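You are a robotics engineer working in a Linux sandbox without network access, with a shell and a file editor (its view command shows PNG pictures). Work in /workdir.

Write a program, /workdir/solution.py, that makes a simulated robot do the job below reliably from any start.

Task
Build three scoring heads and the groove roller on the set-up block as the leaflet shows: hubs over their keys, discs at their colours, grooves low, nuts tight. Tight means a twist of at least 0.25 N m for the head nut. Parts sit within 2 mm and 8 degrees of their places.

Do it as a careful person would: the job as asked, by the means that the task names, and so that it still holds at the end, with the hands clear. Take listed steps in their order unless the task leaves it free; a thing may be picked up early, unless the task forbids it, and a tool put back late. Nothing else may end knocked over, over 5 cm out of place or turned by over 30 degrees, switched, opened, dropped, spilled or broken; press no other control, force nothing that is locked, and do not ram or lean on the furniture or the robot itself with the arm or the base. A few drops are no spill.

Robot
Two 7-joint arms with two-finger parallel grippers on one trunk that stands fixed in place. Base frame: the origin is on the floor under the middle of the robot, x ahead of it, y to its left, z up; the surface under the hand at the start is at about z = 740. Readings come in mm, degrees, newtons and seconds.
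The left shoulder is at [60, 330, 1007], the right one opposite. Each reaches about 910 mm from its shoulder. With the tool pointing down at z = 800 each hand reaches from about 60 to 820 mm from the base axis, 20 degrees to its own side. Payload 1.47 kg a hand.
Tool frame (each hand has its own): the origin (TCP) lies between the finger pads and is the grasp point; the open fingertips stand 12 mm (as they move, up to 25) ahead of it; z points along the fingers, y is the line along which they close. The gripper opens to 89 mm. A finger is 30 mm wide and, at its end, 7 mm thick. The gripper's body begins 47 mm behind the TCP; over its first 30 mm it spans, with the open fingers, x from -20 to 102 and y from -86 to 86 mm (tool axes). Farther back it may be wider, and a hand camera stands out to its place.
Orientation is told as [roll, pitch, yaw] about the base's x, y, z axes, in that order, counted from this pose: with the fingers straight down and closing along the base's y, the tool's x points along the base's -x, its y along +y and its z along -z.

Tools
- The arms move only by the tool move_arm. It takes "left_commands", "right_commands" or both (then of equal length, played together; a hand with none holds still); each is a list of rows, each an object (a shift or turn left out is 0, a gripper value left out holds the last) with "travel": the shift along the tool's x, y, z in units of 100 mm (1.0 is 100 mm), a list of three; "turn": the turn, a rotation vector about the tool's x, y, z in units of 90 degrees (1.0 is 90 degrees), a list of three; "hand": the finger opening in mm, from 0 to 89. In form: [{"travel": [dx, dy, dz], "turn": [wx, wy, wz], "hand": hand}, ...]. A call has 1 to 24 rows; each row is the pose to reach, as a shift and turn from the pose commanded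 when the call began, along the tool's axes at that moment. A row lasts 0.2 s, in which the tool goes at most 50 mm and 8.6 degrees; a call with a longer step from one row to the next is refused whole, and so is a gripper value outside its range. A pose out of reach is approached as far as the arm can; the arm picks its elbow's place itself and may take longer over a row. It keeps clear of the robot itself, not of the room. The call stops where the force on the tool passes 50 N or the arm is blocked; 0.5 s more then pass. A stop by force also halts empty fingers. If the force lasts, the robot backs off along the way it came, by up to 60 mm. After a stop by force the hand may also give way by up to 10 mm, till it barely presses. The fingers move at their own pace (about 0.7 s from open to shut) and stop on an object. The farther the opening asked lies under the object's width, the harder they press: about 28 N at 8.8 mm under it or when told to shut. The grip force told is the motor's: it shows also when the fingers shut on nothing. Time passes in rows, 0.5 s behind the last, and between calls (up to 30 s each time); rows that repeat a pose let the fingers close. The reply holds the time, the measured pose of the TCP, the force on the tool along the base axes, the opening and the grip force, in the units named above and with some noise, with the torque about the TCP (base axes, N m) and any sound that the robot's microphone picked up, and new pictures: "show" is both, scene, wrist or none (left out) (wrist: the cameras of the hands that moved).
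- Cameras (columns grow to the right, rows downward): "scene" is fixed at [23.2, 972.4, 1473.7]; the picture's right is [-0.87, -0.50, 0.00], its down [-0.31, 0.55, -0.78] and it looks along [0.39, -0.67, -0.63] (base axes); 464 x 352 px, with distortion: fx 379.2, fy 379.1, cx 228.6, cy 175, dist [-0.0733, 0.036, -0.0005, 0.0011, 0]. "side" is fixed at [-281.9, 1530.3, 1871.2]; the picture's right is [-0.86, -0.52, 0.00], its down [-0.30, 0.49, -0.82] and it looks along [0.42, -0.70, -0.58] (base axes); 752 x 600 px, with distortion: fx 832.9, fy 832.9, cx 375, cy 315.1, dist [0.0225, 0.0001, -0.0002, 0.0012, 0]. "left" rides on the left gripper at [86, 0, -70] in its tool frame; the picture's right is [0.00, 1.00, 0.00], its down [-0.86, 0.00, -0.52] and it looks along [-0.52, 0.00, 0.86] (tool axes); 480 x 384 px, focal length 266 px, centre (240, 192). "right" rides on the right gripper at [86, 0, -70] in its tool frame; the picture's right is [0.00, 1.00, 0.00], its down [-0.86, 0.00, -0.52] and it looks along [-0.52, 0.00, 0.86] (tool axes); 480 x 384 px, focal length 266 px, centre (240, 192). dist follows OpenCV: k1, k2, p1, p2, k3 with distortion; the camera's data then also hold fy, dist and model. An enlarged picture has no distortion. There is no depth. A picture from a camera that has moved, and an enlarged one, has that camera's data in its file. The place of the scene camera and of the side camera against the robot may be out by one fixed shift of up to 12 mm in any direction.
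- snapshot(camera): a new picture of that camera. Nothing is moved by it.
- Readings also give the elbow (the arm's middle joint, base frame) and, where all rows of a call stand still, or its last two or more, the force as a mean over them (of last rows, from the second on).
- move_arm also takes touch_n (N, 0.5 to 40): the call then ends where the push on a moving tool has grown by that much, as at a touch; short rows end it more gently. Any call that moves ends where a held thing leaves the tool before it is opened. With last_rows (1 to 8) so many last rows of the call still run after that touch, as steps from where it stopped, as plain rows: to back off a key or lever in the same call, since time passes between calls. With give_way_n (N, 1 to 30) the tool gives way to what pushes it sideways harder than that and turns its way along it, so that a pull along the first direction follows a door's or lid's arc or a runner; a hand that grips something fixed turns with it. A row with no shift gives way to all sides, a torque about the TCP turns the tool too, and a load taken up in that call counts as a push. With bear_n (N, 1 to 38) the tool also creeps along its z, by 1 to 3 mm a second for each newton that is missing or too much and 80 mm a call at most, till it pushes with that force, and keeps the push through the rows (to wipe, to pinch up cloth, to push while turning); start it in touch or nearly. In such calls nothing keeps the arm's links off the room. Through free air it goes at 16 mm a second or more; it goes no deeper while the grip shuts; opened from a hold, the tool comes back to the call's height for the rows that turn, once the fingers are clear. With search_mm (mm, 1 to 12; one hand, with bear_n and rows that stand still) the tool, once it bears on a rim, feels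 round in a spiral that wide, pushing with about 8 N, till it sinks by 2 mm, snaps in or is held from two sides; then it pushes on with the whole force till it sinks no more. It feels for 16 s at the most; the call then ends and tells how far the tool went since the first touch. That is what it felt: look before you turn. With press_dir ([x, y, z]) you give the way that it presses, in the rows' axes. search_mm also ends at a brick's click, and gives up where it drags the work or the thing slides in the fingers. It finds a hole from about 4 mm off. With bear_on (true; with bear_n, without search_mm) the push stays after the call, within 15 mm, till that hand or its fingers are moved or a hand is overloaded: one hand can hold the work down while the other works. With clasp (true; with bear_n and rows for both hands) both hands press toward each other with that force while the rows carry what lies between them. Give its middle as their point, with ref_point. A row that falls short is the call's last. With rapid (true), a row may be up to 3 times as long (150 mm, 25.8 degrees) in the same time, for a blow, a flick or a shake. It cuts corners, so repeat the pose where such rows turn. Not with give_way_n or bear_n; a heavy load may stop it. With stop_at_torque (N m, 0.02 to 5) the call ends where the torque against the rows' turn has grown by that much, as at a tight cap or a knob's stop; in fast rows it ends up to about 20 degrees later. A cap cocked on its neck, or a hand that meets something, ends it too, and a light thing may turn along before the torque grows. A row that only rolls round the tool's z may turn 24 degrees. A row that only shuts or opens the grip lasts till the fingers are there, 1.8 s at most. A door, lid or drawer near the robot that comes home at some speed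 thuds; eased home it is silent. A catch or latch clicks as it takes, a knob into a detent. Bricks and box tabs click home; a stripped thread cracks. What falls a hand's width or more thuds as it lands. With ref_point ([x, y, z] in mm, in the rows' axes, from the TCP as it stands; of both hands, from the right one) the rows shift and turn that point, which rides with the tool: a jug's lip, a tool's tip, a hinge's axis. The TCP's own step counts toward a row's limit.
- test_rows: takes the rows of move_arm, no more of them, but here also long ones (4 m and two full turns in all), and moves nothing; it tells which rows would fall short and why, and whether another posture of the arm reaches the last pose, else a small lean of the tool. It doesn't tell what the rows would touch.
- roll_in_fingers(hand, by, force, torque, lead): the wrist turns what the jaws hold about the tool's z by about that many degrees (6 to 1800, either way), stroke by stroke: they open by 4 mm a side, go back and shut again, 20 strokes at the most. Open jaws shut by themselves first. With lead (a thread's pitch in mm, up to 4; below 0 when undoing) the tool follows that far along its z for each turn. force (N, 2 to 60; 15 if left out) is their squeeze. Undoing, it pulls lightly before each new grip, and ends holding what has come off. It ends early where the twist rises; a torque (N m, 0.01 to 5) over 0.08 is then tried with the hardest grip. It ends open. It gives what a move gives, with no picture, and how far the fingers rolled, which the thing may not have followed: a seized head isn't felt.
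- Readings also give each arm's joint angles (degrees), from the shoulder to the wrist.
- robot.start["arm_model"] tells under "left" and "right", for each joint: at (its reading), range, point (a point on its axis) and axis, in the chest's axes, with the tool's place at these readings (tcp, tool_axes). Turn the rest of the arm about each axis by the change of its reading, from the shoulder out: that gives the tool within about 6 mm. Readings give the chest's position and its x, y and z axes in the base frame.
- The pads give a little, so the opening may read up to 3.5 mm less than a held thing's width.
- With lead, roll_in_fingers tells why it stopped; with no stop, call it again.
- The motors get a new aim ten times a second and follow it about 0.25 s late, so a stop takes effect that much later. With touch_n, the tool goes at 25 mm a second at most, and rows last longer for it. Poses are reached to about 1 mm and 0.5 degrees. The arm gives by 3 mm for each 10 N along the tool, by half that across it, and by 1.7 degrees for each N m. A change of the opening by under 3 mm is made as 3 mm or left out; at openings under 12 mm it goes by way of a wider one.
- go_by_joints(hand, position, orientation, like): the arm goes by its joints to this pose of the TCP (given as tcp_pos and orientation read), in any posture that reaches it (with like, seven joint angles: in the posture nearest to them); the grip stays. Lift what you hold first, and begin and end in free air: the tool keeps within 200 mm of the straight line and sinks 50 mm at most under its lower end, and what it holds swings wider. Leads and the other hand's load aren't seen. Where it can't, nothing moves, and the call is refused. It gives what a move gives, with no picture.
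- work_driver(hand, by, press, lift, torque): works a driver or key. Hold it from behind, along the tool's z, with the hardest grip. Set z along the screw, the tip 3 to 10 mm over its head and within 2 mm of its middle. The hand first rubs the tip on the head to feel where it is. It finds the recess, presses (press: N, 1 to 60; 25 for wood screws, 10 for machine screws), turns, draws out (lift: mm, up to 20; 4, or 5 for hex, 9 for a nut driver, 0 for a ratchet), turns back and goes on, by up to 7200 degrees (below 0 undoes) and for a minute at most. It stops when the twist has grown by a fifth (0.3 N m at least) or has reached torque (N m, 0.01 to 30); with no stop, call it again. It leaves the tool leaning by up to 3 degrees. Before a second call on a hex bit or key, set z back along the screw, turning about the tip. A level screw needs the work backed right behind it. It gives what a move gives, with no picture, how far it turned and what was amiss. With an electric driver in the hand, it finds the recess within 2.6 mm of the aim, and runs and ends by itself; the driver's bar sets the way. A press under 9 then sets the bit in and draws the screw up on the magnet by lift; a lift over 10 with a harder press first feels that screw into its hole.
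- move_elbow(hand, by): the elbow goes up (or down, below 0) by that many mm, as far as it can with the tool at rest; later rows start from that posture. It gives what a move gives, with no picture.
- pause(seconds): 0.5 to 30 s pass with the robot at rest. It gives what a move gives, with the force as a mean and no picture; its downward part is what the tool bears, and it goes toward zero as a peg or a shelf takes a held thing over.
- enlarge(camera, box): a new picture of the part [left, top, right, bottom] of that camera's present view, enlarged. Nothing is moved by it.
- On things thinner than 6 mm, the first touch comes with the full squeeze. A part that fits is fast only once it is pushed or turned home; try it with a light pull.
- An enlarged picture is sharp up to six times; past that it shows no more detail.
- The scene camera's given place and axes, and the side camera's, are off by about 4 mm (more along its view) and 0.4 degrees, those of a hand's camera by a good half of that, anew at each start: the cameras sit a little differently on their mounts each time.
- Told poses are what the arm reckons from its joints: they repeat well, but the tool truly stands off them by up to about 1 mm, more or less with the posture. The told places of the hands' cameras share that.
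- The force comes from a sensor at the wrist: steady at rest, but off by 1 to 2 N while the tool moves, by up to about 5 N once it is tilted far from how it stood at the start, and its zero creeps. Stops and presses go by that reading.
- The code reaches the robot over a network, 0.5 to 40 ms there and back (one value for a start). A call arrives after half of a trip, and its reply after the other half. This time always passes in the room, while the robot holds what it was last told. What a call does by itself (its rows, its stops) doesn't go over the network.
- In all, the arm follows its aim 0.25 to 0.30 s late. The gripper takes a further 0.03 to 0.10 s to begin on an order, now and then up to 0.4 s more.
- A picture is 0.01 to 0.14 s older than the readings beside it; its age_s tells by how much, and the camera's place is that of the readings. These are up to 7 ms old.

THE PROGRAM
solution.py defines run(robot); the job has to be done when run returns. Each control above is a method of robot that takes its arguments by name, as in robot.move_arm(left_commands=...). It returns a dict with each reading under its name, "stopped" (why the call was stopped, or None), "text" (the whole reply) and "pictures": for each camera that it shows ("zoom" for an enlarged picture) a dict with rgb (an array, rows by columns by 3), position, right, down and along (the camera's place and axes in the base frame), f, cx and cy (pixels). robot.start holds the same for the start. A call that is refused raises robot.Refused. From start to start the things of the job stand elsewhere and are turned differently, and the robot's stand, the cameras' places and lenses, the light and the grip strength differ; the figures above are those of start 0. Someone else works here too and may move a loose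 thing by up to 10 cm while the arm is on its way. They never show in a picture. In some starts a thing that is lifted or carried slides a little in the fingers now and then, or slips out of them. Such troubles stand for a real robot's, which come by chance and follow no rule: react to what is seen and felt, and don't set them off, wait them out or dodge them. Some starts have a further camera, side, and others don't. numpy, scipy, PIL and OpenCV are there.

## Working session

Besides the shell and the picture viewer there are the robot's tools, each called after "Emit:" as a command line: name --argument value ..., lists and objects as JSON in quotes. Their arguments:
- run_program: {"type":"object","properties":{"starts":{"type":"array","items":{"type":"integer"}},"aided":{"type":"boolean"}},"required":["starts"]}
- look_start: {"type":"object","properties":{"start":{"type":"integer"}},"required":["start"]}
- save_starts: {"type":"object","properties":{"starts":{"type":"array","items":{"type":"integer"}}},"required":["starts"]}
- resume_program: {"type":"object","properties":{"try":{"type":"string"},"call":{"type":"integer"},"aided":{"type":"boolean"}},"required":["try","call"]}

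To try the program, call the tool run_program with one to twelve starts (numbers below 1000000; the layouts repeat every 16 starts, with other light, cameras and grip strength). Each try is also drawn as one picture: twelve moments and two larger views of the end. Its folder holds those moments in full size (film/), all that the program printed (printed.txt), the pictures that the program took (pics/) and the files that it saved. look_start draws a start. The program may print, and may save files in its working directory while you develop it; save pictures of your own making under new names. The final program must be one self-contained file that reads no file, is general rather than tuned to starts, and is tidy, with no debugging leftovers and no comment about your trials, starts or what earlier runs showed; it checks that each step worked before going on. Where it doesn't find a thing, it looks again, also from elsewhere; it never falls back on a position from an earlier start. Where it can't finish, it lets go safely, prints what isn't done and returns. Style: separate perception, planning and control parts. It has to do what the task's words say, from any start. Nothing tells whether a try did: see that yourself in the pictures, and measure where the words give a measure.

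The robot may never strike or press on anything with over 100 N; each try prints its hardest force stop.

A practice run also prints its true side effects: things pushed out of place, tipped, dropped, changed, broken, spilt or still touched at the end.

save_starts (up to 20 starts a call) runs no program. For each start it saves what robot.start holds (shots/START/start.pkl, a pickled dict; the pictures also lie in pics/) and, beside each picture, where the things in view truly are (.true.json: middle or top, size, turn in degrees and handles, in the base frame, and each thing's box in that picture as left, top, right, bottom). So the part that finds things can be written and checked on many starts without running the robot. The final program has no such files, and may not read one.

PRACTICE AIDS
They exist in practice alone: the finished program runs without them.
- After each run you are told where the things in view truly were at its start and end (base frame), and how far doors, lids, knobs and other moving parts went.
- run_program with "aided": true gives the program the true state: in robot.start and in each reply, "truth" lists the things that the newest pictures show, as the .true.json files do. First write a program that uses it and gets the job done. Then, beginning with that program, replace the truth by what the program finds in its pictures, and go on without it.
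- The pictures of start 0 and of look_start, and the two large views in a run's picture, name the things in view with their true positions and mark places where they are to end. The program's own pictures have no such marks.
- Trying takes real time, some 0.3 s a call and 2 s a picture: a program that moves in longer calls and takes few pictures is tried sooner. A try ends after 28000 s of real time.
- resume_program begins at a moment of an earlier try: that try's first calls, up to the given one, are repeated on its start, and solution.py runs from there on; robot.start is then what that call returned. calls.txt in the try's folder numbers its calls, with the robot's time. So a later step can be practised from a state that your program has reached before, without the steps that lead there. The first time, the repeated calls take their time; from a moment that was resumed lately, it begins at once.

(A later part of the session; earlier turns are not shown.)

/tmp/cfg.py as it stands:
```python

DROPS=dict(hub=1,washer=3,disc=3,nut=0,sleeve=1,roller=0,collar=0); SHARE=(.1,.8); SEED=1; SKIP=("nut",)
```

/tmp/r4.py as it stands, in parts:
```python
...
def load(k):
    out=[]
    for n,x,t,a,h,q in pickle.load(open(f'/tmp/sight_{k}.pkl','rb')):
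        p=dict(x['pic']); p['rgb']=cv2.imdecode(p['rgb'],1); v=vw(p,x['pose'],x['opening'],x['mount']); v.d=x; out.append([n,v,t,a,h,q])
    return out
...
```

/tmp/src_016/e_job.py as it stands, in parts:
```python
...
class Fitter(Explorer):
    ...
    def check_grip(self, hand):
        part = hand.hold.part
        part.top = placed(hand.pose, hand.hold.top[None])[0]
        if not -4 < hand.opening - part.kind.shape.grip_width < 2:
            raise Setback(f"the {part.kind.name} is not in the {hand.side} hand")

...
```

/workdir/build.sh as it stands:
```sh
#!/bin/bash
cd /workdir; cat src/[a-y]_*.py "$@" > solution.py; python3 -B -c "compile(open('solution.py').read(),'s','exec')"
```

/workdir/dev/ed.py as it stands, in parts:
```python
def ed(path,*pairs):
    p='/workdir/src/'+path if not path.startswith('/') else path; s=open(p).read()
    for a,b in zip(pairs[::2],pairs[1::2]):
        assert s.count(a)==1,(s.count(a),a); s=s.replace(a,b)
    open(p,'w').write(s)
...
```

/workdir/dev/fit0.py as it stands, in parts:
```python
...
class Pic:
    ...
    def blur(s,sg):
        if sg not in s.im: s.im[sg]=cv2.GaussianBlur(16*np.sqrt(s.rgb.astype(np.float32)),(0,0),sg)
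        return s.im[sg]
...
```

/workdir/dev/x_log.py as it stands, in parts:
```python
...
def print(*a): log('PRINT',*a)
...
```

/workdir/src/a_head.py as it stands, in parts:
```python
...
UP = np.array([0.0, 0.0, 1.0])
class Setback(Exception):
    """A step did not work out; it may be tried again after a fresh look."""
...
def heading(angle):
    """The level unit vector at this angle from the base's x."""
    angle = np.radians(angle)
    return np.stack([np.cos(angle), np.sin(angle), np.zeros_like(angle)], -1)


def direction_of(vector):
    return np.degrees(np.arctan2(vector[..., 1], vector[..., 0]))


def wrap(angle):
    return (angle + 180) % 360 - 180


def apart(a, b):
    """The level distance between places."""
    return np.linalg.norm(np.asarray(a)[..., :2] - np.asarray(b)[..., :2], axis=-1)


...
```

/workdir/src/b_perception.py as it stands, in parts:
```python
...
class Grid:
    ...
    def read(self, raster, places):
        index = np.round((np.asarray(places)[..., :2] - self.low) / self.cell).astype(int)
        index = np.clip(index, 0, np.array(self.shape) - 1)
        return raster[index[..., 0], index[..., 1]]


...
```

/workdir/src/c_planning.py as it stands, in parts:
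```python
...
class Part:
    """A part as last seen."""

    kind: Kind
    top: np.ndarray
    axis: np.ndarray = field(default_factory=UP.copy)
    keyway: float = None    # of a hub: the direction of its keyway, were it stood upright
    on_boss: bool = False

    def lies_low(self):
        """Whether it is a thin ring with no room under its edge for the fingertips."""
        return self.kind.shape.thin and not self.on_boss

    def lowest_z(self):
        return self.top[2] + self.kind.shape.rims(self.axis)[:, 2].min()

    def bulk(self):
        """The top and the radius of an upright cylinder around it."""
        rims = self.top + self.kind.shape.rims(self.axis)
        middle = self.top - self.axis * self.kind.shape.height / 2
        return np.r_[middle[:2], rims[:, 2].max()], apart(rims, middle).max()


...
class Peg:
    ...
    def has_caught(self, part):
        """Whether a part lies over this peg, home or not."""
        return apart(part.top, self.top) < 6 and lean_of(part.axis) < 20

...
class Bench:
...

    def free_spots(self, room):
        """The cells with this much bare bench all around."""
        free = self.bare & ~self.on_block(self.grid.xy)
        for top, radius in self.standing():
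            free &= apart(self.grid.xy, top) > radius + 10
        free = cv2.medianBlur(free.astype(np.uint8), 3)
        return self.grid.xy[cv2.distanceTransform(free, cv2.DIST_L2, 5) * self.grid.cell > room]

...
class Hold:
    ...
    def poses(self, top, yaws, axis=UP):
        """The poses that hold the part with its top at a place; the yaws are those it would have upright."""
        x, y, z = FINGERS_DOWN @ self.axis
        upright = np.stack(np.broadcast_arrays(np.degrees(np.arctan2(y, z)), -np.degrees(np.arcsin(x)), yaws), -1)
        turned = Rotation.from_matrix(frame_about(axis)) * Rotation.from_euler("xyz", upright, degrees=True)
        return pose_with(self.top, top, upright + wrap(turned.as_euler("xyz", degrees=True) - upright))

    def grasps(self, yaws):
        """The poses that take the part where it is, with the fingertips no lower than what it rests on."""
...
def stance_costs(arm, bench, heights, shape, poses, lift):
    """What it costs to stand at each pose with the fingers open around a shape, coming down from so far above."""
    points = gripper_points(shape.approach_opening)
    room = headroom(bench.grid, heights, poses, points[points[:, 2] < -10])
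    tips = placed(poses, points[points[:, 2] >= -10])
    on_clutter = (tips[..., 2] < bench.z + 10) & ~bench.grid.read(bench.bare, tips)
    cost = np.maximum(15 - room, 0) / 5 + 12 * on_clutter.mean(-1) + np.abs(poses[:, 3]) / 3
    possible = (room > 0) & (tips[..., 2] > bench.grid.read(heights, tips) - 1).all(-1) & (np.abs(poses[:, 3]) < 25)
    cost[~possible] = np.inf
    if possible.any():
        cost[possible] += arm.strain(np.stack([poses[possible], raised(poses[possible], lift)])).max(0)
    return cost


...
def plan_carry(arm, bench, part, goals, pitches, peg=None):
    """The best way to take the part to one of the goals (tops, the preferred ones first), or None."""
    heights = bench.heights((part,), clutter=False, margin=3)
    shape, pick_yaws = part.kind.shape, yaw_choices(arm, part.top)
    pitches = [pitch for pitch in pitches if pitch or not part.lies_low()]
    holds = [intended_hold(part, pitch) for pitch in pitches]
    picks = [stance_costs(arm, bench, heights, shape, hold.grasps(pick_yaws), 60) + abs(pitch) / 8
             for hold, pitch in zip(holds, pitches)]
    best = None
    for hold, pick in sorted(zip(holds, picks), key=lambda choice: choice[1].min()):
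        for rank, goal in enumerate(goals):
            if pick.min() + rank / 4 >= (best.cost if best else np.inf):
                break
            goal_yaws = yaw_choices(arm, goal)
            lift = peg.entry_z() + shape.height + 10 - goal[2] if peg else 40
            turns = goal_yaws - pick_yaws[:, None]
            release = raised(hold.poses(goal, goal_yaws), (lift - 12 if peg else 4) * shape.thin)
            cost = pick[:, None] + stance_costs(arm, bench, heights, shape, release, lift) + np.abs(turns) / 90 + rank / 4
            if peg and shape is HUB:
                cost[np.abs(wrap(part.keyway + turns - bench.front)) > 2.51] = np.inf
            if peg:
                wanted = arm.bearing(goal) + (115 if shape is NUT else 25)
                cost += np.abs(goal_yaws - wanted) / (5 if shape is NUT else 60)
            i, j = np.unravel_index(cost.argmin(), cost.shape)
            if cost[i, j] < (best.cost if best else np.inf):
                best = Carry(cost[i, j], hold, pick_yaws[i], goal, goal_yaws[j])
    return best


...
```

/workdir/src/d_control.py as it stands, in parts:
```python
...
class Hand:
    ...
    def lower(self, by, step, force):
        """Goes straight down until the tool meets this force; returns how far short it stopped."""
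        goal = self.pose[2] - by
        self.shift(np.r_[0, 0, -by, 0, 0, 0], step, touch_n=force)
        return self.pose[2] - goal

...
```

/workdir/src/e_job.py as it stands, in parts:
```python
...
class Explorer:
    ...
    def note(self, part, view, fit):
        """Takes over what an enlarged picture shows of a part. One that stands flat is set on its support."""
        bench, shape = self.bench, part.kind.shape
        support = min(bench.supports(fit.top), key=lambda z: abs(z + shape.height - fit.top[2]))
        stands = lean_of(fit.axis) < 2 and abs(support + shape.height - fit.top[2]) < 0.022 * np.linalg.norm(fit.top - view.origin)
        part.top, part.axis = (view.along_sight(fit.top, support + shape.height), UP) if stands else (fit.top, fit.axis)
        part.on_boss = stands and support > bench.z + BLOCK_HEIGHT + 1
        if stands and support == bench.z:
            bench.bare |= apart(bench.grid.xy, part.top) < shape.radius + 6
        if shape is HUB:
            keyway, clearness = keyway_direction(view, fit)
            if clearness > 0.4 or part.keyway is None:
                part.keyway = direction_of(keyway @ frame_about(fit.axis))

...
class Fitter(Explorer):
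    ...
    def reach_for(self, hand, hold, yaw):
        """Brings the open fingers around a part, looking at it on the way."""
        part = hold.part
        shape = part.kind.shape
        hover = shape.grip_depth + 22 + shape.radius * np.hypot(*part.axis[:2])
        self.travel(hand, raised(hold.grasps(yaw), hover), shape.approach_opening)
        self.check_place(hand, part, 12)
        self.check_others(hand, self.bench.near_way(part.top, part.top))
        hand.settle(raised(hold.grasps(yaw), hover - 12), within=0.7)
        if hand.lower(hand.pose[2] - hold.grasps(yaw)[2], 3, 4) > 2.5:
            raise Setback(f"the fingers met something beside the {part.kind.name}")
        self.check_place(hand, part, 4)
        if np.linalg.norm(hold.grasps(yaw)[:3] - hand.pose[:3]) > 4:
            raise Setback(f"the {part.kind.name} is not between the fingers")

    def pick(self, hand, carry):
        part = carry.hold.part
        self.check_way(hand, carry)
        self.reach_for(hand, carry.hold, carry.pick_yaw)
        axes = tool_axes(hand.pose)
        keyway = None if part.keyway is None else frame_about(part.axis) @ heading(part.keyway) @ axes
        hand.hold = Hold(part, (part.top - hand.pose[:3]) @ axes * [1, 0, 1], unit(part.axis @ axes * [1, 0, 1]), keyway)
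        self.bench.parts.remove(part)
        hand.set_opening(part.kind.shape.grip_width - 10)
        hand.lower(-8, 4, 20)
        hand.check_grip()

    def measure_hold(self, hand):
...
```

```bash
cd /workdir; cat dev/x_log.py dev/x_drop.py dev/sum.py dev/show.py dev/ed.py dev/lib.py; ls runs; ls runs/021* | head -30
```

```text
# ---- development logging (not part of the final program) ----
import re, functools, pickle, traceback
_LOG=open('log.txt','w',buffering=1); _S=dict(n=0,pic=0,truth={},clock=0,depth=0,views=[])
_NAMES={'head hub':'hub','head washer':'washer','yellow head disc':'yellow disc','red head disc':'red disc','blue head disc':'blue disc','head nut':'nut','bearing sleeve':'sleeve','groove roller':'roller','end collar':'collar'}
def _f(x):
    if isinstance(x,np.ndarray): return '['+' '.join('%.1f'%v for v in x.ravel()[:9])+']' if np.abs(x).max()>1.01 else '['+' '.join('%.3f'%v for v in x.ravel()[:9])+']'
    if isinstance(x,(float,np.floating)): return '%.2f'%x
    if isinstance(x,Hand): return x.side
    if isinstance(x,Kind): return x.name
    if isinstance(x,Shape): return next((k.name.split()[-1] for k in KINDS.values() if k.shape is x),'peg')
    if isinstance(x,Peg): return x.name+'-peg'
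    if isinstance(x,Part): return x.kind.name+_f(x.top)+('ax'+_f(x.axis) if lean_of(x.axis)>2 else '')+(' key%.0f'%x.keyway if x.keyway is not None else '')
    if isinstance(x,Fit): return 'fit%s %slean%.1f q%.2f'%(_f(x.top),'ax'+_f(x.axis)+' ' if lean_of(x.axis)>.01 else '',lean_of(x.axis),x.quality)
    if isinstance(x,View): return 'V%s'%getattr(x,'no','')
    if isinstance(x,Hold): return 'hold%s ax%s'%(_f(x.top),_f(x.axis))
    if isinstance(x,Carry): return 'carry c%.1f %s %s yaw%.0f -> %s yaw%.0f'%(x.cost,_f(x.hold.part),_f(x.hold),x.pick_yaw,_f(x.goal),x.goal_yaw)
    if isinstance(x,(tuple,list)): return '('+', '.join(_f(v) for v in x[:4])+')'
    if isinstance(x,dict): return '{'+', '.join('%s:%s'%(k,_f(v)) for k,v in x.items())+'}'
    if isinstance(x,(Bench,ArmModel,Explorer)): return ''
    return str(x)
def log(*a): _LOG.write('%4d %6.1f %s%s\n'%(_S['n'],_S['clock'],' '*_S['depth'],' '.join(v if isinstance(v,str) else _f(v) for v in a)))
def _trace(owner,name,enter=False,after=None):
    fn=owner[name] if isinstance(owner,dict) else getattr(owner,name,None)
    if fn is None: return
    @functools.wraps(fn)
    def w(*a,**k):
        args=re.sub(' +',' ',' '.join(_f(v) for v in a))
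        if enter: log('>'+name,args); _S['depth']+=1
        try: r=fn(*a,**k)
        except Exception as e:
            log('!'+name,'' if enter else args,repr(e)); raise
        finally: _S['depth']-=enter
        if not enter or after: log(name,'' if enter else args,'=',r,after(*a) if after else '')
        return r
    if isinstance(owner,dict): owner[name]=w
    else: setattr(owner,name,w)
_st=lambda h,*a:'pose%s F%s M%.2f open%.1f'%(_f(h.pose),_f(h.reading('ft_force')),h.reading('moment')[2],h.opening)
for _n in ('fit','pick','slide_on','set_down','bring_nearer','look_for_fallen','put_aside','search','tighten','measure_pegs','calibrate_right','look_for_parts','recover','stand_up','let_go','take_off','press_home','work_in'): _trace(Fitter,_n,True)
for _n in ('inspect','check_others','is_seated','feel_height','note','measure_twist'): _trace(Fitter,_n)
_trace(Fitter,'measure_hold',after=lambda s,h,*a:_f(h.hold))
for _n in ('lower','set_opening','wiggle'): _trace(Hand,_n,after=_st)
_trace(Hand,'settle',after=lambda h,p,*a:'miss'+_f(h.pose-p))
for _n in ('fit_leaning','fit_held','identify','keyway_direction','plan_carry','solve_mount'): _trace(globals(),_n)
_view=Hand.view
def _v(self,picture,calibrated=True):
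    v=_view(self,picture,calibrated); v.no=len(_S['views']); _S['views'].append(dict(pic={k:(cv2.imencode('.png',x)[1] if k=='rgb' else x) for k,x in picture.items()},pose=self.pose,opening=self.opening,mount=self.mount*calibrated,truth=_S.get('last_truth'),call=_S['n'])); return v
Hand.view=_v
class _Robot:
    def __init__(s,r): s._r=r; s.start=r.start; s.Refused=r.Refused
    def __getattr__(s,name):
        def call(**k):
            r=getattr(s._r,name)(**k); _S['n']+=1; _S['clock']=r.get('clock',_S['clock'])
            if r.get('truth'): _S['last_truth']=[(_NAMES[t['name']],t['centre'],t['yaw'],t['tilt']) for t in r['truth'] if t['name'] in _NAMES]
            extra=[l for l in r['text'].split('\n') if l and 'joints allow' not in l and not l.startswith(('left_','right_','chest','clock','pictures','picture'))] if name not in('enlarge','snapshot') else []
            if r.get('stopped') and 'left the tool' in r['stopped']: log('SLIP',_f(np.array(r['left_tcp_pos'])),_f(np.array(r['right_tcp_pos'])))
            if extra or r.get('stopped'): log('  ~'+name,_f(np.array(r['left_tcp_pos'])) if name=='roll_in_fingers' else '',' | '.join(extra)[:330].replace('the force on the tool changed by as much as was asked; the commanded pose now lies on the row\'s line','TOUCH'))
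            return r
        return call
def print(*a): log('PRINT',*a)
_run=run
def run(robot):
    try: _run(_Robot(robot))
    except Exception: log(traceback.format_exc()); raise
    finally: log('end'); pickle.dump(_S['views'],open('views.pkl','wb'))


# ---- development harness: lets parts fall on purpose to exercise the recovery ----
_D=dict(armed=False,rng=None,left=dict(DROPS))
_travel=Explorer.travel
def _t(self,hand,goal,opening=None):
    if hand.hold:
        name=hand.hold.part.kind.name.split()[-1]
        if _D['armed'] and _D['left'].get(name,0)>0:
            _D['left'][name]-=1; _D['armed']=False
            corners=np.vstack([hand.pose,plan_low_route(hand.arm,self.bench,hand.hold,hand.pose,goal)])
            poses=np.concatenate([between(a,b,15) for a,b in zip(corners,corners[1:])])
            k=int(np.clip(_D['rng'].uniform(*SHARE)*len(poses),2,len(poses)-1))
            other=self.right if hand is self.left else self.left
            if hand.arm.sign*(goal[1]-other.pose[1])<420: self.park(other)
            hand.play(poses[:k]); hand.play(poses[k:k+3],hand.hold.part.kind.shape.grip_width+9)
            log('DROP',name,'row %d/%d'%(k,len(poses)),placed(hand.pose,hand.hold.top[None])[0])
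            raise Setback('DROPPED')
    return _travel(self,hand,goal,opening)
Explorer.travel=_t
_fit=Fitter.fit
def _ft(self,kind,peg):
    _D['armed']=True
    if _D['rng'] is None: _D['rng']=np.random.default_rng(int(abs(self.robot.start['left_tcp_pos'][0])*10)+SEED)
    if kind.name in SKIP: return
    try: _fit(self,kind,peg)
    except Impasse as e: log('PRINT IMPASSE',str(e)); self.bench.lost.clear()
Fitter.fit=_ft
# usage: sum.py run-prefix   : key events of each try
import sys,glob,re
for f in sorted(glob.glob(f'/workdir/runs/{sys.argv[1]}*/log.txt')):
    L=open(f).read().split('\n'); print('==',f.split('/')[3],L[-2][:12],'fits',sum('>fit' in l for l in L))
    grip=None; holds=0
    for i,l in enumerate(L):
        short=re.sub(' +',' ',l)
        if 'lower' in l and ' -8 4 20' in l: grip=l
        if '>pick' in l: what=re.search(r'>pick +(\w+) carry \S+ ([a-z ]+)\[',l).groups(); holds=0
        if 'SLIP' in l: print('  ',l[:11],'SLIP',*what,'from',re.search(r'pose\[(\S+ \S+ \S+)',grip)[1],'at',re.findall(r'\[(.*?)\]',l)[what[0]=='right'],'dt %.1f'%(float(l[4:11])-float(grip[4:11])))
        elif 'PRINT' in l and 'left the tool' in l or 'DROPPED' in l: pass
        elif re.search(r'PRINT|DROP|Traceback|Error|>press_home|>put_aside|crack|thud|sound|shut on nothing|hold nothing',l): print('  ',short[:150])
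        elif 'note' in l and any('>look_for_fallen' in x for x in L[max(0,i-2):i]): print('  ',re.sub(r'note (.*?)\[.*? (V\d+)',r'found \1 \2',short)[:110])
        elif 'fit_held' in l:
            m=re.search(r'fit_held (\w+) (V\d+) \[(.*?)\].*= fit\[(.*?)\].*lean(\S+) q([\d.]+)',l); holds+=1
            d=[float(b)-float(a) for a,b in zip(m[3].split(),m[4].split())]
            if max(map(abs,d))>2.5 or float(m[5])>2.5 or float(m[6])<.52 or holds>1: print('  ',l[:11],'hold#%d'%holds,m[1],m[2],'moved',[round(x,1) for x in d],'lean',m[5],'q',m[6])
# usage: show.py run cols scale V-numbers...   (draws the logged fit)
exec(open('/workdir/dev/lib.py').read())
import re
run,cols,scale=sys.argv[1],int(sys.argv[2]),float(sys.argv[3]); V=views(run)
L=open(glob.glob(f'/workdir/runs/{run}*/log.txt')[0]).read(); ims=[]
SH=dict(hub=HUB,washer=WASHER,disc=DISC,nut=NUT,sleeve=SLEEVE,roller=ROLLER,collar=COLLAR,peg=PEG)
for n in sys.argv[4:]:
    v=V[int(n)]; m=re.search(r'fit_leaning (\w+) V%s .*= fit\[(.*?)\] (?:ax\[(.*?)\] )?lean(\S+) q([\d.]+)'%n,L)
    m=re.search(r'fit_held (\w+) V%s .*= fit\[(.*?)\] (?:ax\[(.*?)\] )?lean(\S+) q([\d.]+)'%n,L) or m or re.search(r'note +(?:\w+ )?(\w+)\[.* V%s fit\[(.*?)\] (?:ax\[(.*?)\] )?lean(\S+) q([\d.]+)'%n,L)
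    if m:
        f=Fit(np.array(m[2].split(),float),unit(np.array(m[3].split(),float)) if m[3] else UP,0); im=drawn(SH[m[1]],v,f,f'{n} {m[1]} q{m[5]}')
    else: im=v.rgb.copy(); cv2.putText(im,n,(4,26),0,.9,(255,255,255),2)
    ims.append(masked(v,im))
sheet(ims,cols,scale=scale)
def ed(path,*pairs):
    p='/workdir/src/'+path if not path.startswith('/') else path; s=open(p).read()
    for a,b in zip(pairs[::2],pairs[1::2]):
        assert s.count(a)==1,(s.count(a),a); s=s.replace(a,b)
    open(p,'w').write(s)
def block(path,start,end,new):
    p='/workdir/src/'+path; s=open(p).read(); assert s.count(start)==1,(s.count(start),start)
    a=s.index(start); b=s.index(end,a+len(start)) if end else len(s); open(p,'w').write(s[:a]+new+s[b:])
import glob, sys, pickle, json
sys.dont_write_bytecode=True
exec(compile(''.join(open(f).read() for f in sorted(glob.glob('/workdir/src/[a-y]_*.py'))),'/workdir/solution_src','exec'))
NAMES={'head hub':'hub','head washer':'washer','yellow head disc':'yellow disc','red head disc':'red disc','blue head disc':'blue disc','head nut':'nut','bearing sleeve':'sleeve','groove roller':'roller','end collar':'collar'}
def shot(s,side):
    d=pickle.load(open(f'/workdir/shots/{s}/start.pkl','rb'))
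    pose=np.r_[d[side+'_tcp_pos'],d[side+'_orientation']]
    f=(pose[:3]+finger_corners(d[side+'_opening'])@tool_axes(pose).T).reshape(2,-1,3)
    return View(d['pictures'][side],np.zeros(6),f)
def truth(s):
    T=[]
    for c in ('left','right','scene'):
        t=json.load(open(f'/workdir/shots/{s}/pics/000_{c}.true.json')); t=t.get('things',t)
        for k in t:
            if k['name'] in NAMES and not any(np.allclose(k['centre'],o[1]) for o in T): T.append((NAMES[k['name']],np.array(k['centre']),k['yaw']))
    return T
def gathered():
    for f in sorted(glob.glob('/workdir/runs/01[0-2]_*/gather.pkl')): yield f.split('/')[3],pickle.load(open(f,'rb'))
def vw(pic,pose,opening=89,mount=np.zeros(6)):
    return View(pic,mount,placed(pose,finger_corners(opening).reshape(-1,3)).reshape(2,-1,3))
def sheet(ims,cols,path='/tmp/a.png',scale=1):
    ims=[cv2.resize(i,None,fx=scale,fy=scale,interpolation=cv2.INTER_AREA) for i in ims]
    ims+= [0*ims[0]]*(-len(ims)%cols)
    cv2.imwrite(path,np.vstack([np.hstack(ims[i:i+cols]) for i in range(0,len(ims),cols)])[:,:,::-1])
def drawn(shape,v,f,text=''):
    im=v.rgb.copy()
    for u in v.project(f.top+outline(shape,v,f.top,f.axis)[0]): cv2.circle(im,tuple(np.round(u).astype(int).tolist()),1,(255,255,0),-1)
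    cv2.putText(im,text,(4,26),0,.9,(255,255,255),2); return im
def views(run):
    f=glob.glob(f'/workdir/runs/{run}*/views.pkl')[0]; V=pickle.load(open(f,'rb')); out=[]
    for d in V:
        p=dict(d['pic']); p['rgb']=cv2.imdecode(p['rgb'],1); v=vw(p,d['pose'],d['opening'],d['mount']); v.d=d; out.append(v)
    return out
def masked(v,im):
    im[cv2.Canny(v.clear*255,1,2)>0]=(255,0,255); return im
002_start0
003_start0
004_start0
005_start0
006_start0
007_start0
008_start0
009_start0
010_start2
011_start7
012_start1
012_start13
012_start24
012_start26
012_start31
012_start36
013_start0
014_start0
015_start16
015_start19
015_start22
016_start16
016_start2
016_start22
017_start16
017_start19
017_start20
017_start22
018_start0
019_start0
020_start0
021_start0
021_start5
runs/021_start0:
calls.txt
film
film.png
log.txt
pics
printed.txt
solution.py
views.pkl

runs/021_start5:
calls.txt
film
film.png
log.txt
pics
printed.txt
solution.py
views.pkl
```

```bash
cd /workdir; python3 dev/sum.py 021 | cut -c1-150 | head -120; nproc
```

```text
== 021_start0  822 1228.4  fits 15
    83 104.8 DROP hub row 17/42 [404.1 205.2 774.2]
    87 108.6 found hub V48 fit[389.3 198.3 766.8] ax[0.000 0.000 1.000] lean0.0 q0.63 = None 
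    166 250.2 DROP washer row 7/17 [525.0 366.3 794.9]
    170 253.8 found washer V73 fit[519.7 393.2 754.1] ax[-0.007 -0.310 0.951] lean18.1 q0.86 = None 
    206 304.3 DROP washer row 8/35 [422.1 345.3 764.3]
    210 308.1 found washer V85 fit[421.0 365.5 744.0] ax[0.005 -0.000 1.000] lean0.3 q0.99 = None 
    219 325.5 PRINT Washer for the red peg: the fingers met something beside the washer
    229 339.4 PRINT Washer for the red peg: the fingers met something beside the washer
    237 351.0 PRINT Washer for the red peg: the fingers met something beside the washer
    245 362.7 PRINT Washer for the red peg: the fingers met something beside the washer
    253 374.4 PRINT Washer for the red peg: the fingers met something beside the washer
    261 386.0 PRINT Washer for the red peg: the fingers met something beside the washer
    269 397.6 PRINT Washer for the red peg: the fingers met something beside the washer
    277 409.8 PRINT Washer for the red peg: the fingers met something beside the washer
    285 421.4 PRINT Washer for the red peg: the fingers met something beside the washer
    286 423.0 PRINT IMPASSE the washer could not be fitted
    295 435.1 PRINT Washer for the blue peg: the fingers met something beside the washer
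    304 447.8 PRINT Washer for the blue peg: the fingers met something beside the washer
    312 459.5 PRINT Washer for the blue peg: the fingers met something beside the washer
    320 471.2 PRINT Washer for the blue peg: the fingers met something beside the washer
    328 483.0 PRINT Washer for the blue peg: the fingers met something beside the washer
    336 494.6 PRINT Washer for the blue peg: the fingers met something beside the washer
    345 507.2 PRINT Washer for the blue peg: the fingers met something beside the washer
    353 518.9 PRINT Washer for the blue peg: the fingers met something beside the washer
    361 530.7 PRINT Washer for the blue peg: the fingers met something beside the washer
    369 542.3 PRINT Washer for the blue peg: the fingers met something beside the washer
    370 543.8 PRINT IMPASSE the washer could not be fitted
    380 557.8 DROP disc row 14/30 [533.4 419.5 777.2]
    384 561.5 found yellow disc V148 fit[533.9 449.7 759.1] ax[0.163 0.118 0.980] lean11.6 q0.99 = None 
    416 606.5 DROP disc row 4/31 [636.2 390.5 776.3]
    420 610.1 found red disc V160 fit[624.0 420.5 755.5] ax[0.078 -0.396 0.915] lean23.8 q0.92 = None 
    457 670.9 DROP disc row 35/61 [627.3 280.5 765.1]
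    461 674.9 found blue disc V173 fit[626.8 307.7 755.3] ax[-0.008 -0.008 1.000] lean0.7 q0.95 = None 
    489 715.8 PRINT Washer for the yellow peg: the fingers met something beside the washer
    495 722.5 PRINT Washer for the yellow peg: the fingers met something beside the washer
    501 729.4 PRINT Washer for the yellow peg: the fingers met something beside the washer
    507 736.3 PRINT Washer for the yellow peg: the fingers met something beside the washer
    513 743.2 PRINT Washer for the yellow peg: the fingers met something beside the washer
    519 750.0 PRINT Washer for the yellow peg: the fingers met something beside the washer
    526 757.9 PRINT Washer for the yellow peg: the fingers met something beside the washer
    532 764.7 PRINT Washer for the yellow peg: the fingers met something beside the washer
    538 771.6 PRINT Washer for the yellow peg: the fingers met something beside the washer
    544 778.5 PRINT Washer for the yellow peg: the fingers met something beside the washer
    545 780.0 PRINT IMPASSE the washer could not be fitted
    552 790.2 PRINT Washer for the red peg: the fingers met something beside the washer
    560 801.9 PRINT Washer for the red peg: the fingers met something beside the washer
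    568 813.6 PRINT Washer for the red peg: the fingers met something beside the washer
    576 825.4 PRINT Washer for the red peg: the fingers met something beside the washer
    584 837.0 PRINT Washer for the red peg: the fingers met something beside the washer
    594 850.5 PRINT Washer for the red peg: the fingers met something beside the washer
    602 862.2 PRINT Washer for the red peg: the fingers met something beside the washer
    610 874.0 PRINT Washer for the red peg: the fingers met something beside the washer
    618 885.6 PRINT Washer for the red peg: the fingers met something beside the washer
    626 897.2 PRINT Washer for the red peg: the fingers met something beside the washer
    627 898.8 PRINT IMPASSE the washer could not be fitted
    635 909.8 PRINT Washer for the blue peg: the fingers met something beside the washer
    644 922.4 PRINT Washer for the blue peg: the fingers met something beside the washer
    652 934.1 PRINT Washer for the blue peg: the fingers met something beside the washer
    660 945.7 PRINT Washer for the blue peg: the fingers met something beside the washer
    668 957.4 PRINT Washer for the blue peg: the fingers met something beside the washer
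    676 969.1 PRINT Washer for the blue peg: the fingers met something beside the washer
    684 980.8 PRINT Washer for the blue peg: the fingers met something beside the washer
    692 992.4 PRINT Washer for the blue peg: the fingers met something beside the washer
    700 1004.1 PRINT Washer for the blue peg: the fingers met something beside the washer
    708 1015.8 PRINT Washer for the blue peg: the fingers met something beside the washer
    709 1017.4 PRINT IMPASSE the washer could not be fitted
    719 1032.5 DROP sleeve row 12/40 [507.5 47.5 826.3]
    723 1035.9 found sleeve V265 fit[488.2 47.8 805.3] ax[0.007 -0.002 1.000] lean0.4 q0.85 = None 
== 021_start5 1363 3311.2  fits 15
    87 113.0 DROP hub row 31/49 [530.3 265.4 800.4]
    92 117.4 found hub V49 fit[511.6 265.2 767.4] ax[-0.004 -0.001 1.000] lean0.2 q0.71 = None 
    180 267.6 DROP washer row 6/14 [646.1 302.3 796.1]
    184 271.2 found washer V76 fit[644.5 331.5 760.7] ax[0.002 -0.086 0.996] lean4.9 q0.82 = None 
    218 326.4 DROP washer row 39/53 [562.7 142.0 805.5]
    223 330.9 found washer V89 fit[535.3 133.1 744.2] ax[-0.001 -0.006 1.000] lean0.3 q0.95 = None 
    257 379.3 DROP washer row 6/57 [602.8 394.2 779.1]
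    261 382.9 found washer V102 fit[607.5 416.5 752.8] ax[0.003 -0.004 1.000] lean0.3 q0.87 = None 
    296 443.4 DROP disc row 21/29 [648.1 303.5 794.1]
    301 446.9 found yellow disc V116 fit[653.5 336.0 759.5] ax[0.019 -0.084 0.996] lean4.9 q0.94 = None 
    333 497.8 DROP disc row 14/29 [726.2 227.4 765.4]
    337 501.6 found red disc V129 fit[728.4 256.8 754.7] ax[0.028 0.016 0.999] lean1.8 q0.73 = None 
    373 559.5 DROP disc row 45/60 [702.5 157.7 818.8]
    378 562.7 found blue disc V143 fit[705.0 194.3 755.9] ax[-0.016 -0.010 1.000] lean1.1 q0.77 = None 
    391  585.4 SLIP left blue disc from 712.1 195.6 783.1 at 710.4 189.4 808.8 dt 1.5
    396 589.1 found blue disc V151 fit[707.8 187.4 755.4] ax[-0.018 -0.007 1.000] lean1.1 q0.73 = None 
    409  611.5 SLIP left blue disc from 712.2 193.9 782.7 at 709.6 191.2 813.5 dt 1.4
    414 616.0 found blue disc V159 fit[706.6 194.9 755.6] ax[-0.017 -0.009 1.000] lean1.1 q0.73 = None 
    428  638.4 SLIP left blue disc from 714.5 195.5 782.7 at 712.2 189.2 809.1 dt 1.4
    433 642.0 found blue disc V167 fit[708.3 189.5 755.6] ax[-0.018 -0.008 1.000] lean1.1 q0.71 = None 
    445 662.3 PRINT Blue disc for the blue peg: the blue disc is not in the left hand
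    450 667.0 found blue disc V175 fit[712.2 187.7 755.3] ax[-0.023 -0.007 1.000] lean1.4 q0.76 = None 
    461  686.8 SLIP left blue disc from 712.5 196.6 782.9 at 717.6 194.8 780.0 dt 24.5
    462 687.7 PRINT Blue disc for the blue peg: the blue disc is not in the left hand
    466 692.4 found blue disc V182 fit[716.2 186.1 755.5] ax[-0.024 -0.007 1.000] lean1.4 q0.78 = None 
    559 833.1 DROP sleeve row 17/31 [655.2 122.5 855.8]
    561 836.3 ~move_arm heard: thud
    612 995.7 found sleeve V254 fit[644.3 174.2 812.3] ax[-0.120 0.076 0.990] lean8.2 q0.53 = None 
    799 1700.4 found sleeve V409 fit[542.5 332.0 847.7] ax[0.065 -0.124 0.990] lean8.0 q0.51 = None 
    815 1749.3 found sleeve V422 fit[866.9 12.9 758.3] ax[-0.979 -0.197 0.044] lean87.5 q0.52 = None 
    848 1904.5 found sleeve V445 fit[542.0 432.1 848.7] ax[0.055 -0.054 0.997] lean4.4 q0.53 = None 
   1036 2561.2 found sleeve V597 fit[568.1 356.9 846.6] ax[0.155 -0.016 0.988] lean9.0 q0.55 = None 
   1067 2676.6 found sleeve V621 fit[560.3 475.7 848.0] ax[0.067 0.012 0.998] lean3.9 q0.51 = None 
   1107 2815.8 found sleeve V652 fit[550.2 592.3 848.8] ax[0.015 0.033 0.999] lean2.1 q0.54 = None 
   1140 2920.0 PRINT IMPASSE no sleeve was found
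   1355 3296.1 PRINT IMPASSE the collar could not be fitted
2
```

View /workdir/start0/pics/000_left.png

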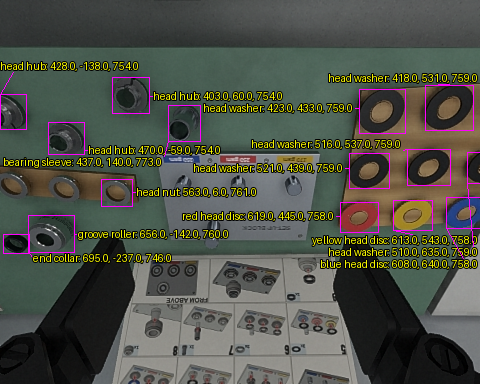

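View /workdir/start0/pics/000_side.png

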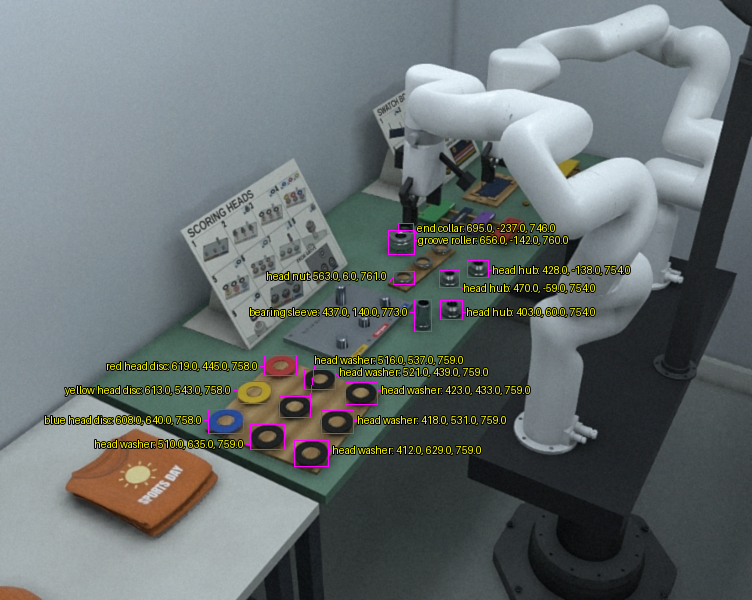

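```bash
cd /workdir; python3 - <<'E'
import json,glob
t=json.load(open('shots/0/pics/000_side.true.json')); 
print(t.keys() if isinstance(t,dict) else len(t))
T=t.get('things',t)
seen=set()
for k in T:
    if k['name'] not in seen: print({a:b for a,b in k.items() if a!='box'}); seen.add(k['name'])
E
grep -c SLIP runs/01[3-8]*/log.txt; for r in 015 016 017; do python3 dev/sum.py $r | grep -v hold# | cut -c1-140; done
```

```text
dict_keys(['time_s', 'things'])
{'name': 'head hub', 'centre': [403.0, 60.0, 754.0], 'size': [51.0, 51.0, 28.0], 'yaw': -109.0, 'tilt': 0, 'foot_top_z': [740.0, 768.0]}
{'name': 'head washer', 'centre': [412.0, 629.0, 759.0], 'size': [65.0, 65.0, 4.0], 'yaw': -87.0, 'tilt': 0, 'foot_top_z': [757.0, 761.0]}
{'name': 'yellow head disc', 'centre': [613.0, 543.0, 758.0], 'size': [69.0, 69.0, 2.0], 'yaw': -87.0, 'tilt': 0, 'foot_top_z': [757.0, 759.0]}
{'name': 'red head disc', 'centre': [619.0, 445.0, 758.0], 'size': [69.0, 69.0, 2.0], 'yaw': -17.0, 'tilt': 0, 'foot_top_z': [757.0, 759.0]}
{'name': 'blue head disc', 'centre': [608.0, 640.0, 758.0], 'size': [69.0, 69.0, 2.0], 'yaw': 53.0, 'tilt': 0, 'foot_top_z': [757.0, 759.0]}
{'name': 'bearing sleeve', 'centre': [437.0, 140.0, 773.0], 'size': [40.0, 40.0, 66.0], 'yaw': -160.0, 'tilt': 0, 'foot_top_z': [740.0, 806.0]}
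{'name': 'groove roller', 'centre': [656.0, -142.0, 760.0], 'size': [67.0, 67.0, 40.0], 'yaw': 128.0, 'tilt': 0, 'foot_top_z': [740.0, 780.0]}
{'name': 'end collar', 'centre': [695.0, -237.0, 746.0], 'size': [42.0, 42.0, 13.0], 'yaw': -58.0, 'tilt': 0, 'foot_top_z': [740.0, 753.0]}
{'name': 'head nut', 'centre': [563.0, 6.0, 761.0], 'size': [51.0, 51.0, 8.0], 'yaw': -94.0, 'tilt': 0, 'foot_top_z': [757.0, 765.0]}
runs/013_start0/log.txt:0
runs/014_start0/log.txt:0
runs/015_start16/log.txt:0
runs/015_start19/log.txt:0
runs/015_start22/log.txt:0
runs/016_start16/log.txt:0
runs/016_start2/log.txt:0
runs/016_start22/log.txt:0
runs/017_start16/log.txt:0
runs/017_start19/log.txt:0
runs/017_start20/log.txt:2
runs/017_start22/log.txt:0
runs/018_start0/log.txt:1
== 015_start16  197  313.3  fits 0
== 015_start19  196  322.3  fits 0
== 015_start22  188  281.0  fits 0
== 016_start16   93  131.1  fits 2
== 016_start2  524 1127.4  fits 18
== 016_start22  262  332.3  fits 12
== 017_start16  448  998.3  fits 18
== 017_start19  483 1085.1  fits 18
    323 562.1 ~roll_in_fingers fingers rolled: 180.0 | strokes: 2 | stopped: the grip shut on nothing
== 017_start20  597 1242.1  fits 18
    301  422.7 SLIP left nut from 595.2 -93.3 788.9 at 544.5 -77.6 795.8 dt 2.0
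    305 428.8 found nut V107 fit[561.1 -83.6 755.8] ax[-0.471 0.160 0.868] lean29.8 q0.96 = None 
    367  651.6 SLIP left nut from 521.8 -56.8 772.5 at 504.3 -20.2 780.2 dt 2.0
    371 657.7 found nut V128 fit[514.3 -42.1 745.6] ax[-0.012 0.004 1.000] lean0.7 q0.84 = None 
    391 756.8 ~roll_in_fingers fingers rolled: 0.0 | strokes: 0 | stopped: the grip shut on nothing
    444 933.5 ~roll_in_fingers fingers rolled: 0.0 | strokes: 0 | stopped: the jaws are shut, and hold nothing
== 017_start22  533 1123.4  fits 18
    98 117.3 PRINT Hub for the yellow peg: the hub does not go on the yellow peg
    98 117.3 >put_aside left
    429 917.0 PRINT Sleeve for the tall peg: the sleeve is not where it should be
    435 931.4 found sleeve V141 fit[741.0 -118.9 805.6] ax[0.003 0.003 1.000] lean0.2 q0.75 = None 
```

```bash
cd /workdir; python3 - <<'E'
exec(open('dev/ed.py').read())
ed('c_planning.py',
'''    on_boss: bool = False

    def lies_low''','''    on_boss: bool = False
    snags: list = field(default_factory=list)   # the yaws at which the fingers met something beside it

    def lies_low''',
'''    def free_spots(self, room):''','''    def way_out(self, part):
        """The level shift that frees a part from the rings that overhang it."""
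        shift = np.zeros(3)
        for peg in self.pegs.values():
            overhang = max((other.kind.shape.radius for other in peg.fitted if other.top[2] > part.lowest_z() + 5), default=0)
            overlap = overhang + part.kind.shape.radius + 3 - apart(part.top, peg.top)
            if overhang and overlap > 0 and not peg.has_caught(part):
                shift += min(overlap, 15) * heading(direction_of(part.top - peg.top))
        return shift

    def free_spots(self, room):''',
'''    on_clutter = (tips[..., 2] < bench.z + 10) & ~bench.grid.read(bench.bare, tips)
    cost = np.maximum(15 - room, 0) / 5 + 12 * on_clutter.mean(-1) + np.abs(poses[:, 3]) / 3
''','''    clutter = cv2.blur(np.float32(~bench.bare), (3, 3))
    on_clutter = (tips[..., 2] < bench.z + 10) * bench.grid.read(clutter, tips)
    cost = np.maximum(15 - room, 0) / 5 + 3 * on_clutter.max(-1) + 30 * on_clutter.mean(-1) + np.abs(poses[:, 3]) / 3
''',
'''    picks = [stance_costs(arm, bench, heights, shape, hold.grasps(pick_yaws), 60) + abs(pitch) / 8
''','''    snagging = sum(10 * np.exp(-(wrap(2 * (pick_yaws - yaw)) / 60) ** 2) for yaw in part.snags)
    picks = [stance_costs(arm, bench, heights, shape, hold.grasps(pick_yaws), 60) + abs(pitch) / 8 + snagging
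''')
ed('e_job.py',
'''            bench.bare |= apart(bench.grid.xy, part.top) < shape.radius + 6''','''            bench.bare |= apart(bench.grid.xy, part.top) < shape.radius + 2''',
'''> 2.5:
            raise Setback(f"the fingers met''','''> 2.5:
            part.snags.append(yaw)
            raise Setback(f"the fingers met''',
'''        hand.lower(-8, 4, 20)
        hand.check_grip()
''','''        way_out = self.bench.way_out(part)
        if way_out.any():
            hand.shift(np.r_[way_out + UP, 0, 0, 0], 3, touch_n=10)
        hand.lower(-8, 4, 20)
        hand.check_grip()
''')
E
grep -n "plan_carry" runs/021_start0/log.txt | sed -n 6,12p | cut -c1-330
```

```text
190: 172  260.8  plan_carry  washer[519.7 393.2 754.1]ax[-0.007 -0.310 0.951] ([546.4 314.8 767.2]) (0, -8, -15, 8) yellow-peg = carry c1.8 washer[519.7 393.2 754.1]ax[-0.007 -0.310 0.951] hold[-10.7 0.0 14.0] ax[0.139 0.000 -0.990] yaw88 -> [546.4 314.8 767.2] yaw28 
212: 190  283.7  plan_carry  washer[423.1 434.7 760.2] ([546.5 220.9 767.1]) (0, -8, -15, 8) red-peg = carry c0.8 washer[423.1 434.7 760.2] hold[0.0 0.0 13.5] ax[0.000 0.000 -1.000] yaw41 -> [546.5 220.9 767.1] yaw12 
235: 212  315.6  plan_carry  washer[421.3 365.7 743.2] ([546.5 220.9 767.1]) (0, -8, -15, 8) red-peg = carry c1.6 washer[421.3 365.7 743.2] hold[-10.7 0.0 14.0] ax[0.139 0.000 -0.990] yaw36 -> [546.5 220.9 767.1] yaw17 
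248: 220  327.1  plan_carry  washer[421.6 365.7 743.2] ([546.5 220.9 767.1]) (0, -8, -15, 8) red-peg = carry c1.6 washer[421.6 365.7 743.2] hold[-10.7 0.0 14.0] ax[0.139 0.000 -0.990] yaw36 -> [546.5 220.9 767.1] yaw17 
261: 230  340.9  plan_carry  washer[421.4 365.6 743.2] ([546.5 220.9 767.1]) (0, -8, -15, 8) red-peg = carry c1.6 washer[421.4 365.6 743.2] hold[-10.7 0.0 14.0] ax[0.139 0.000 -0.990] yaw36 -> [546.5 220.9 767.1] yaw17 
274: 238  352.6  plan_carry  washer[421.5 365.6 743.2] ([546.5 220.9 767.1]) (0, -8, -15, 8) red-peg = carry c1.6 washer[421.5 365.6 743.2] hold[-10.7 0.0 14.0] ax[0.139 0.000 -0.990] yaw36 -> [546.5 220.9 767.1] yaw17 
287: 246  364.2  plan_carry  washer[421.4 365.3 743.2] ([546.5 220.9 767.1]) (0, -8, -15, 8) red-peg = carry c1.6 washer[421.4 365.3 743.2] hold[-10.7 0.0 14.0] ax[0.139 0.000 -0.990] yaw36 -> [546.5 220.9 767.1] yaw17 
```

```bash
cd /workdir; printf '\nDROPS=dict(hub=1,washer=3,disc=3,nut=0,sleeve=0,roller=1,collar=1); SHARE=(.1,.8); SEED=1; SKIP=("nut",)\n' > /tmp/cfg.py; ./build.sh dev/x_log.py /tmp/cfg.py dev/x_drop.py && echo ok
```

```text
ok
```

Emit:
run_program --starts '[0,5]' --aided true

```text
start 0: the program ran to its end; ended at 1030 s after 688 calls; force stops 0; side effects: none; picture: runs/022_start0/film.png
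truly, at the start (base frame, mm): head hub middle [403.0, 60.0, 754.0], turned -109.0 degrees; head washer middle [412.0, 629.0, 759.0], turned -87.0 degrees; yellow head disc middle [613.0, 543.0, 758.0], turned -87.0 degrees; head washer middle [418.0, 531.0, 759.0], turned -87.0 degrees; head hub middle [470.0, -59.0, 754.0], turned 20.0 degrees; head washer middle [423.0, 433.0, 759.0], turned -87.0 degrees; red head disc middle [619.0, 445.0, 758.0], turned -17.0 degrees; head washer middle [510.0, 635.0, 759.0], turned -87.0 degrees; head hub middle [428.0, -138.0, 754.0], turned 105.0 degrees; head washer middle [516.0, 537.0, 759.0], turned -87.0 degrees; blue head disc middle [608.0, 640.0, 758.0], turned 53.0 degrees; head washer middle [521.0, 439.0, 759.0], turned -87.0 degrees; bearing sleeve middle [437.0, 140.0, 773.0], turned -160.0 degrees; groove roller middle [656.0, -142.0, 760.0], turned 128.0 degrees; end collar middle [695.0, -237.0, 746.0], turned -58.0 degrees; head nut middle [563.0, 6.0, 761.0], turned -94.0 degrees
truly, at the end (base frame, mm): head hub middle [547.0, 314.0, 768.0], turned -89.0 degrees; head washer middle [547.0, 126.0, 771.0], turned -150.0 degrees; yellow head disc middle [548.0, 314.0, 768.0], turned -104.0 degrees; head washer middle [548.0, 314.0, 771.0], turned -118.0 degrees; head hub middle [547.0, 220.0, 768.0], turned -88.0 degrees; head washer middle [547.0, 220.0, 765.0], turned 171.0 degrees; red head disc middle [547.0, 220.0, 768.0], turned -36.0 degrees; head washer middle [547.0, 219.0, 771.0], turned -133.0 degrees; head hub middle [547.0, 126.0, 768.0], turned -90.0 degrees; head washer middle [547.0, 126.0, 765.0], turned -132.0 degrees; blue head disc middle [547.0, 126.0, 768.0], turned -42.0 degrees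; head washer middle [548.0, 314.0, 765.0], turned -159.0 degrees; bearing sleeve middle [641.0, 173.0, 787.0], turned -163.0 degrees; groove roller middle [641.0, 173.0, 787.0], turned 123.0 degrees; end collar middle [641.0, 173.0, 813.0], turned -58.0 degrees; head nut middle [563.0, 6.0, 761.0], turned -94.0 degrees

start 5: the program ran to its end; ended at 1085 s after 725 calls; force stops 0; side effects: none; picture: runs/022_start5/film.png
truly, at the start (base frame, mm): head hub middle [513.0, 6.0, 754.0], turned -31.0 degrees; head washer middle [524.0, 554.0, 759.0], turned -83.0 degrees; yellow head disc middle [730.0, 479.0, 758.0], turned -83.0 degrees; head washer middle [535.0, 456.0, 759.0], turned -83.0 degrees; head hub middle [530.0, -157.0, 754.0], turned -171.0 degrees; head washer middle [546.0, 359.0, 759.0], turned -83.0 degrees; red head disc middle [741.0, 381.0, 758.0], turned -13.0 degrees; head washer middle [621.0, 565.0, 759.0], turned -83.0 degrees; head hub middle [477.0, -244.0, 754.0], turned 146.0 degrees; head washer middle [633.0, 468.0, 759.0], turned -83.0 degrees; blue head disc middle [719.0, 576.0, 758.0], turned 57.0 degrees; head washer middle [644.0, 370.0, 759.0], turned -83.0 degrees; bearing sleeve middle [538.0, 206.0, 773.0], turned -69.0 degrees; groove roller middle [763.0, -97.0, 760.0], turned -123.0 degrees; end collar middle [721.0, -300.0, 746.0], turned -85.0 degrees; head nut middle [617.0, -52.0, 761.0], turned -78.0 degrees
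truly, at the end (base frame, mm): head hub middle [647.0, 264.0, 768.0], turned -90.0 degrees; head washer middle [647.0, 76.0, 769.0], turned -132.0 degrees; yellow head disc middle [648.0, 264.0, 768.0], turned -165.0 degrees; head washer middle [647.0, 263.0, 771.0], turned -110.0 degrees; head hub middle [647.0, 170.0, 768.0], turned -86.0 degrees; head washer middle [647.0, 170.0, 765.0], turned -126.0 degrees; red head disc middle [647.0, 170.0, 768.0], turned -27.0 degrees; head washer middle [647.0, 170.0, 771.0], turned -121.0 degrees; head hub middle [647.0, 76.0, 768.0], turned -89.0 degrees; head washer middle [647.0, 75.0, 765.0], turned -156.0 degrees; blue head disc middle [713.0, 205.0, 755.0], turned 23.0 degrees; head washer middle [647.0, 263.0, 765.0], turned -159.0 degrees; bearing sleeve middle [741.0, 123.0, 787.0], turned -72.0 degrees; groove roller middle [741.0, 123.0, 787.0], turned -119.0 degrees; end collar middle [741.0, 123.0, 813.0], turned -89.0 degrees; head nut middle [616.0, -53.0, 761.0], turned -78.0 degrees
```

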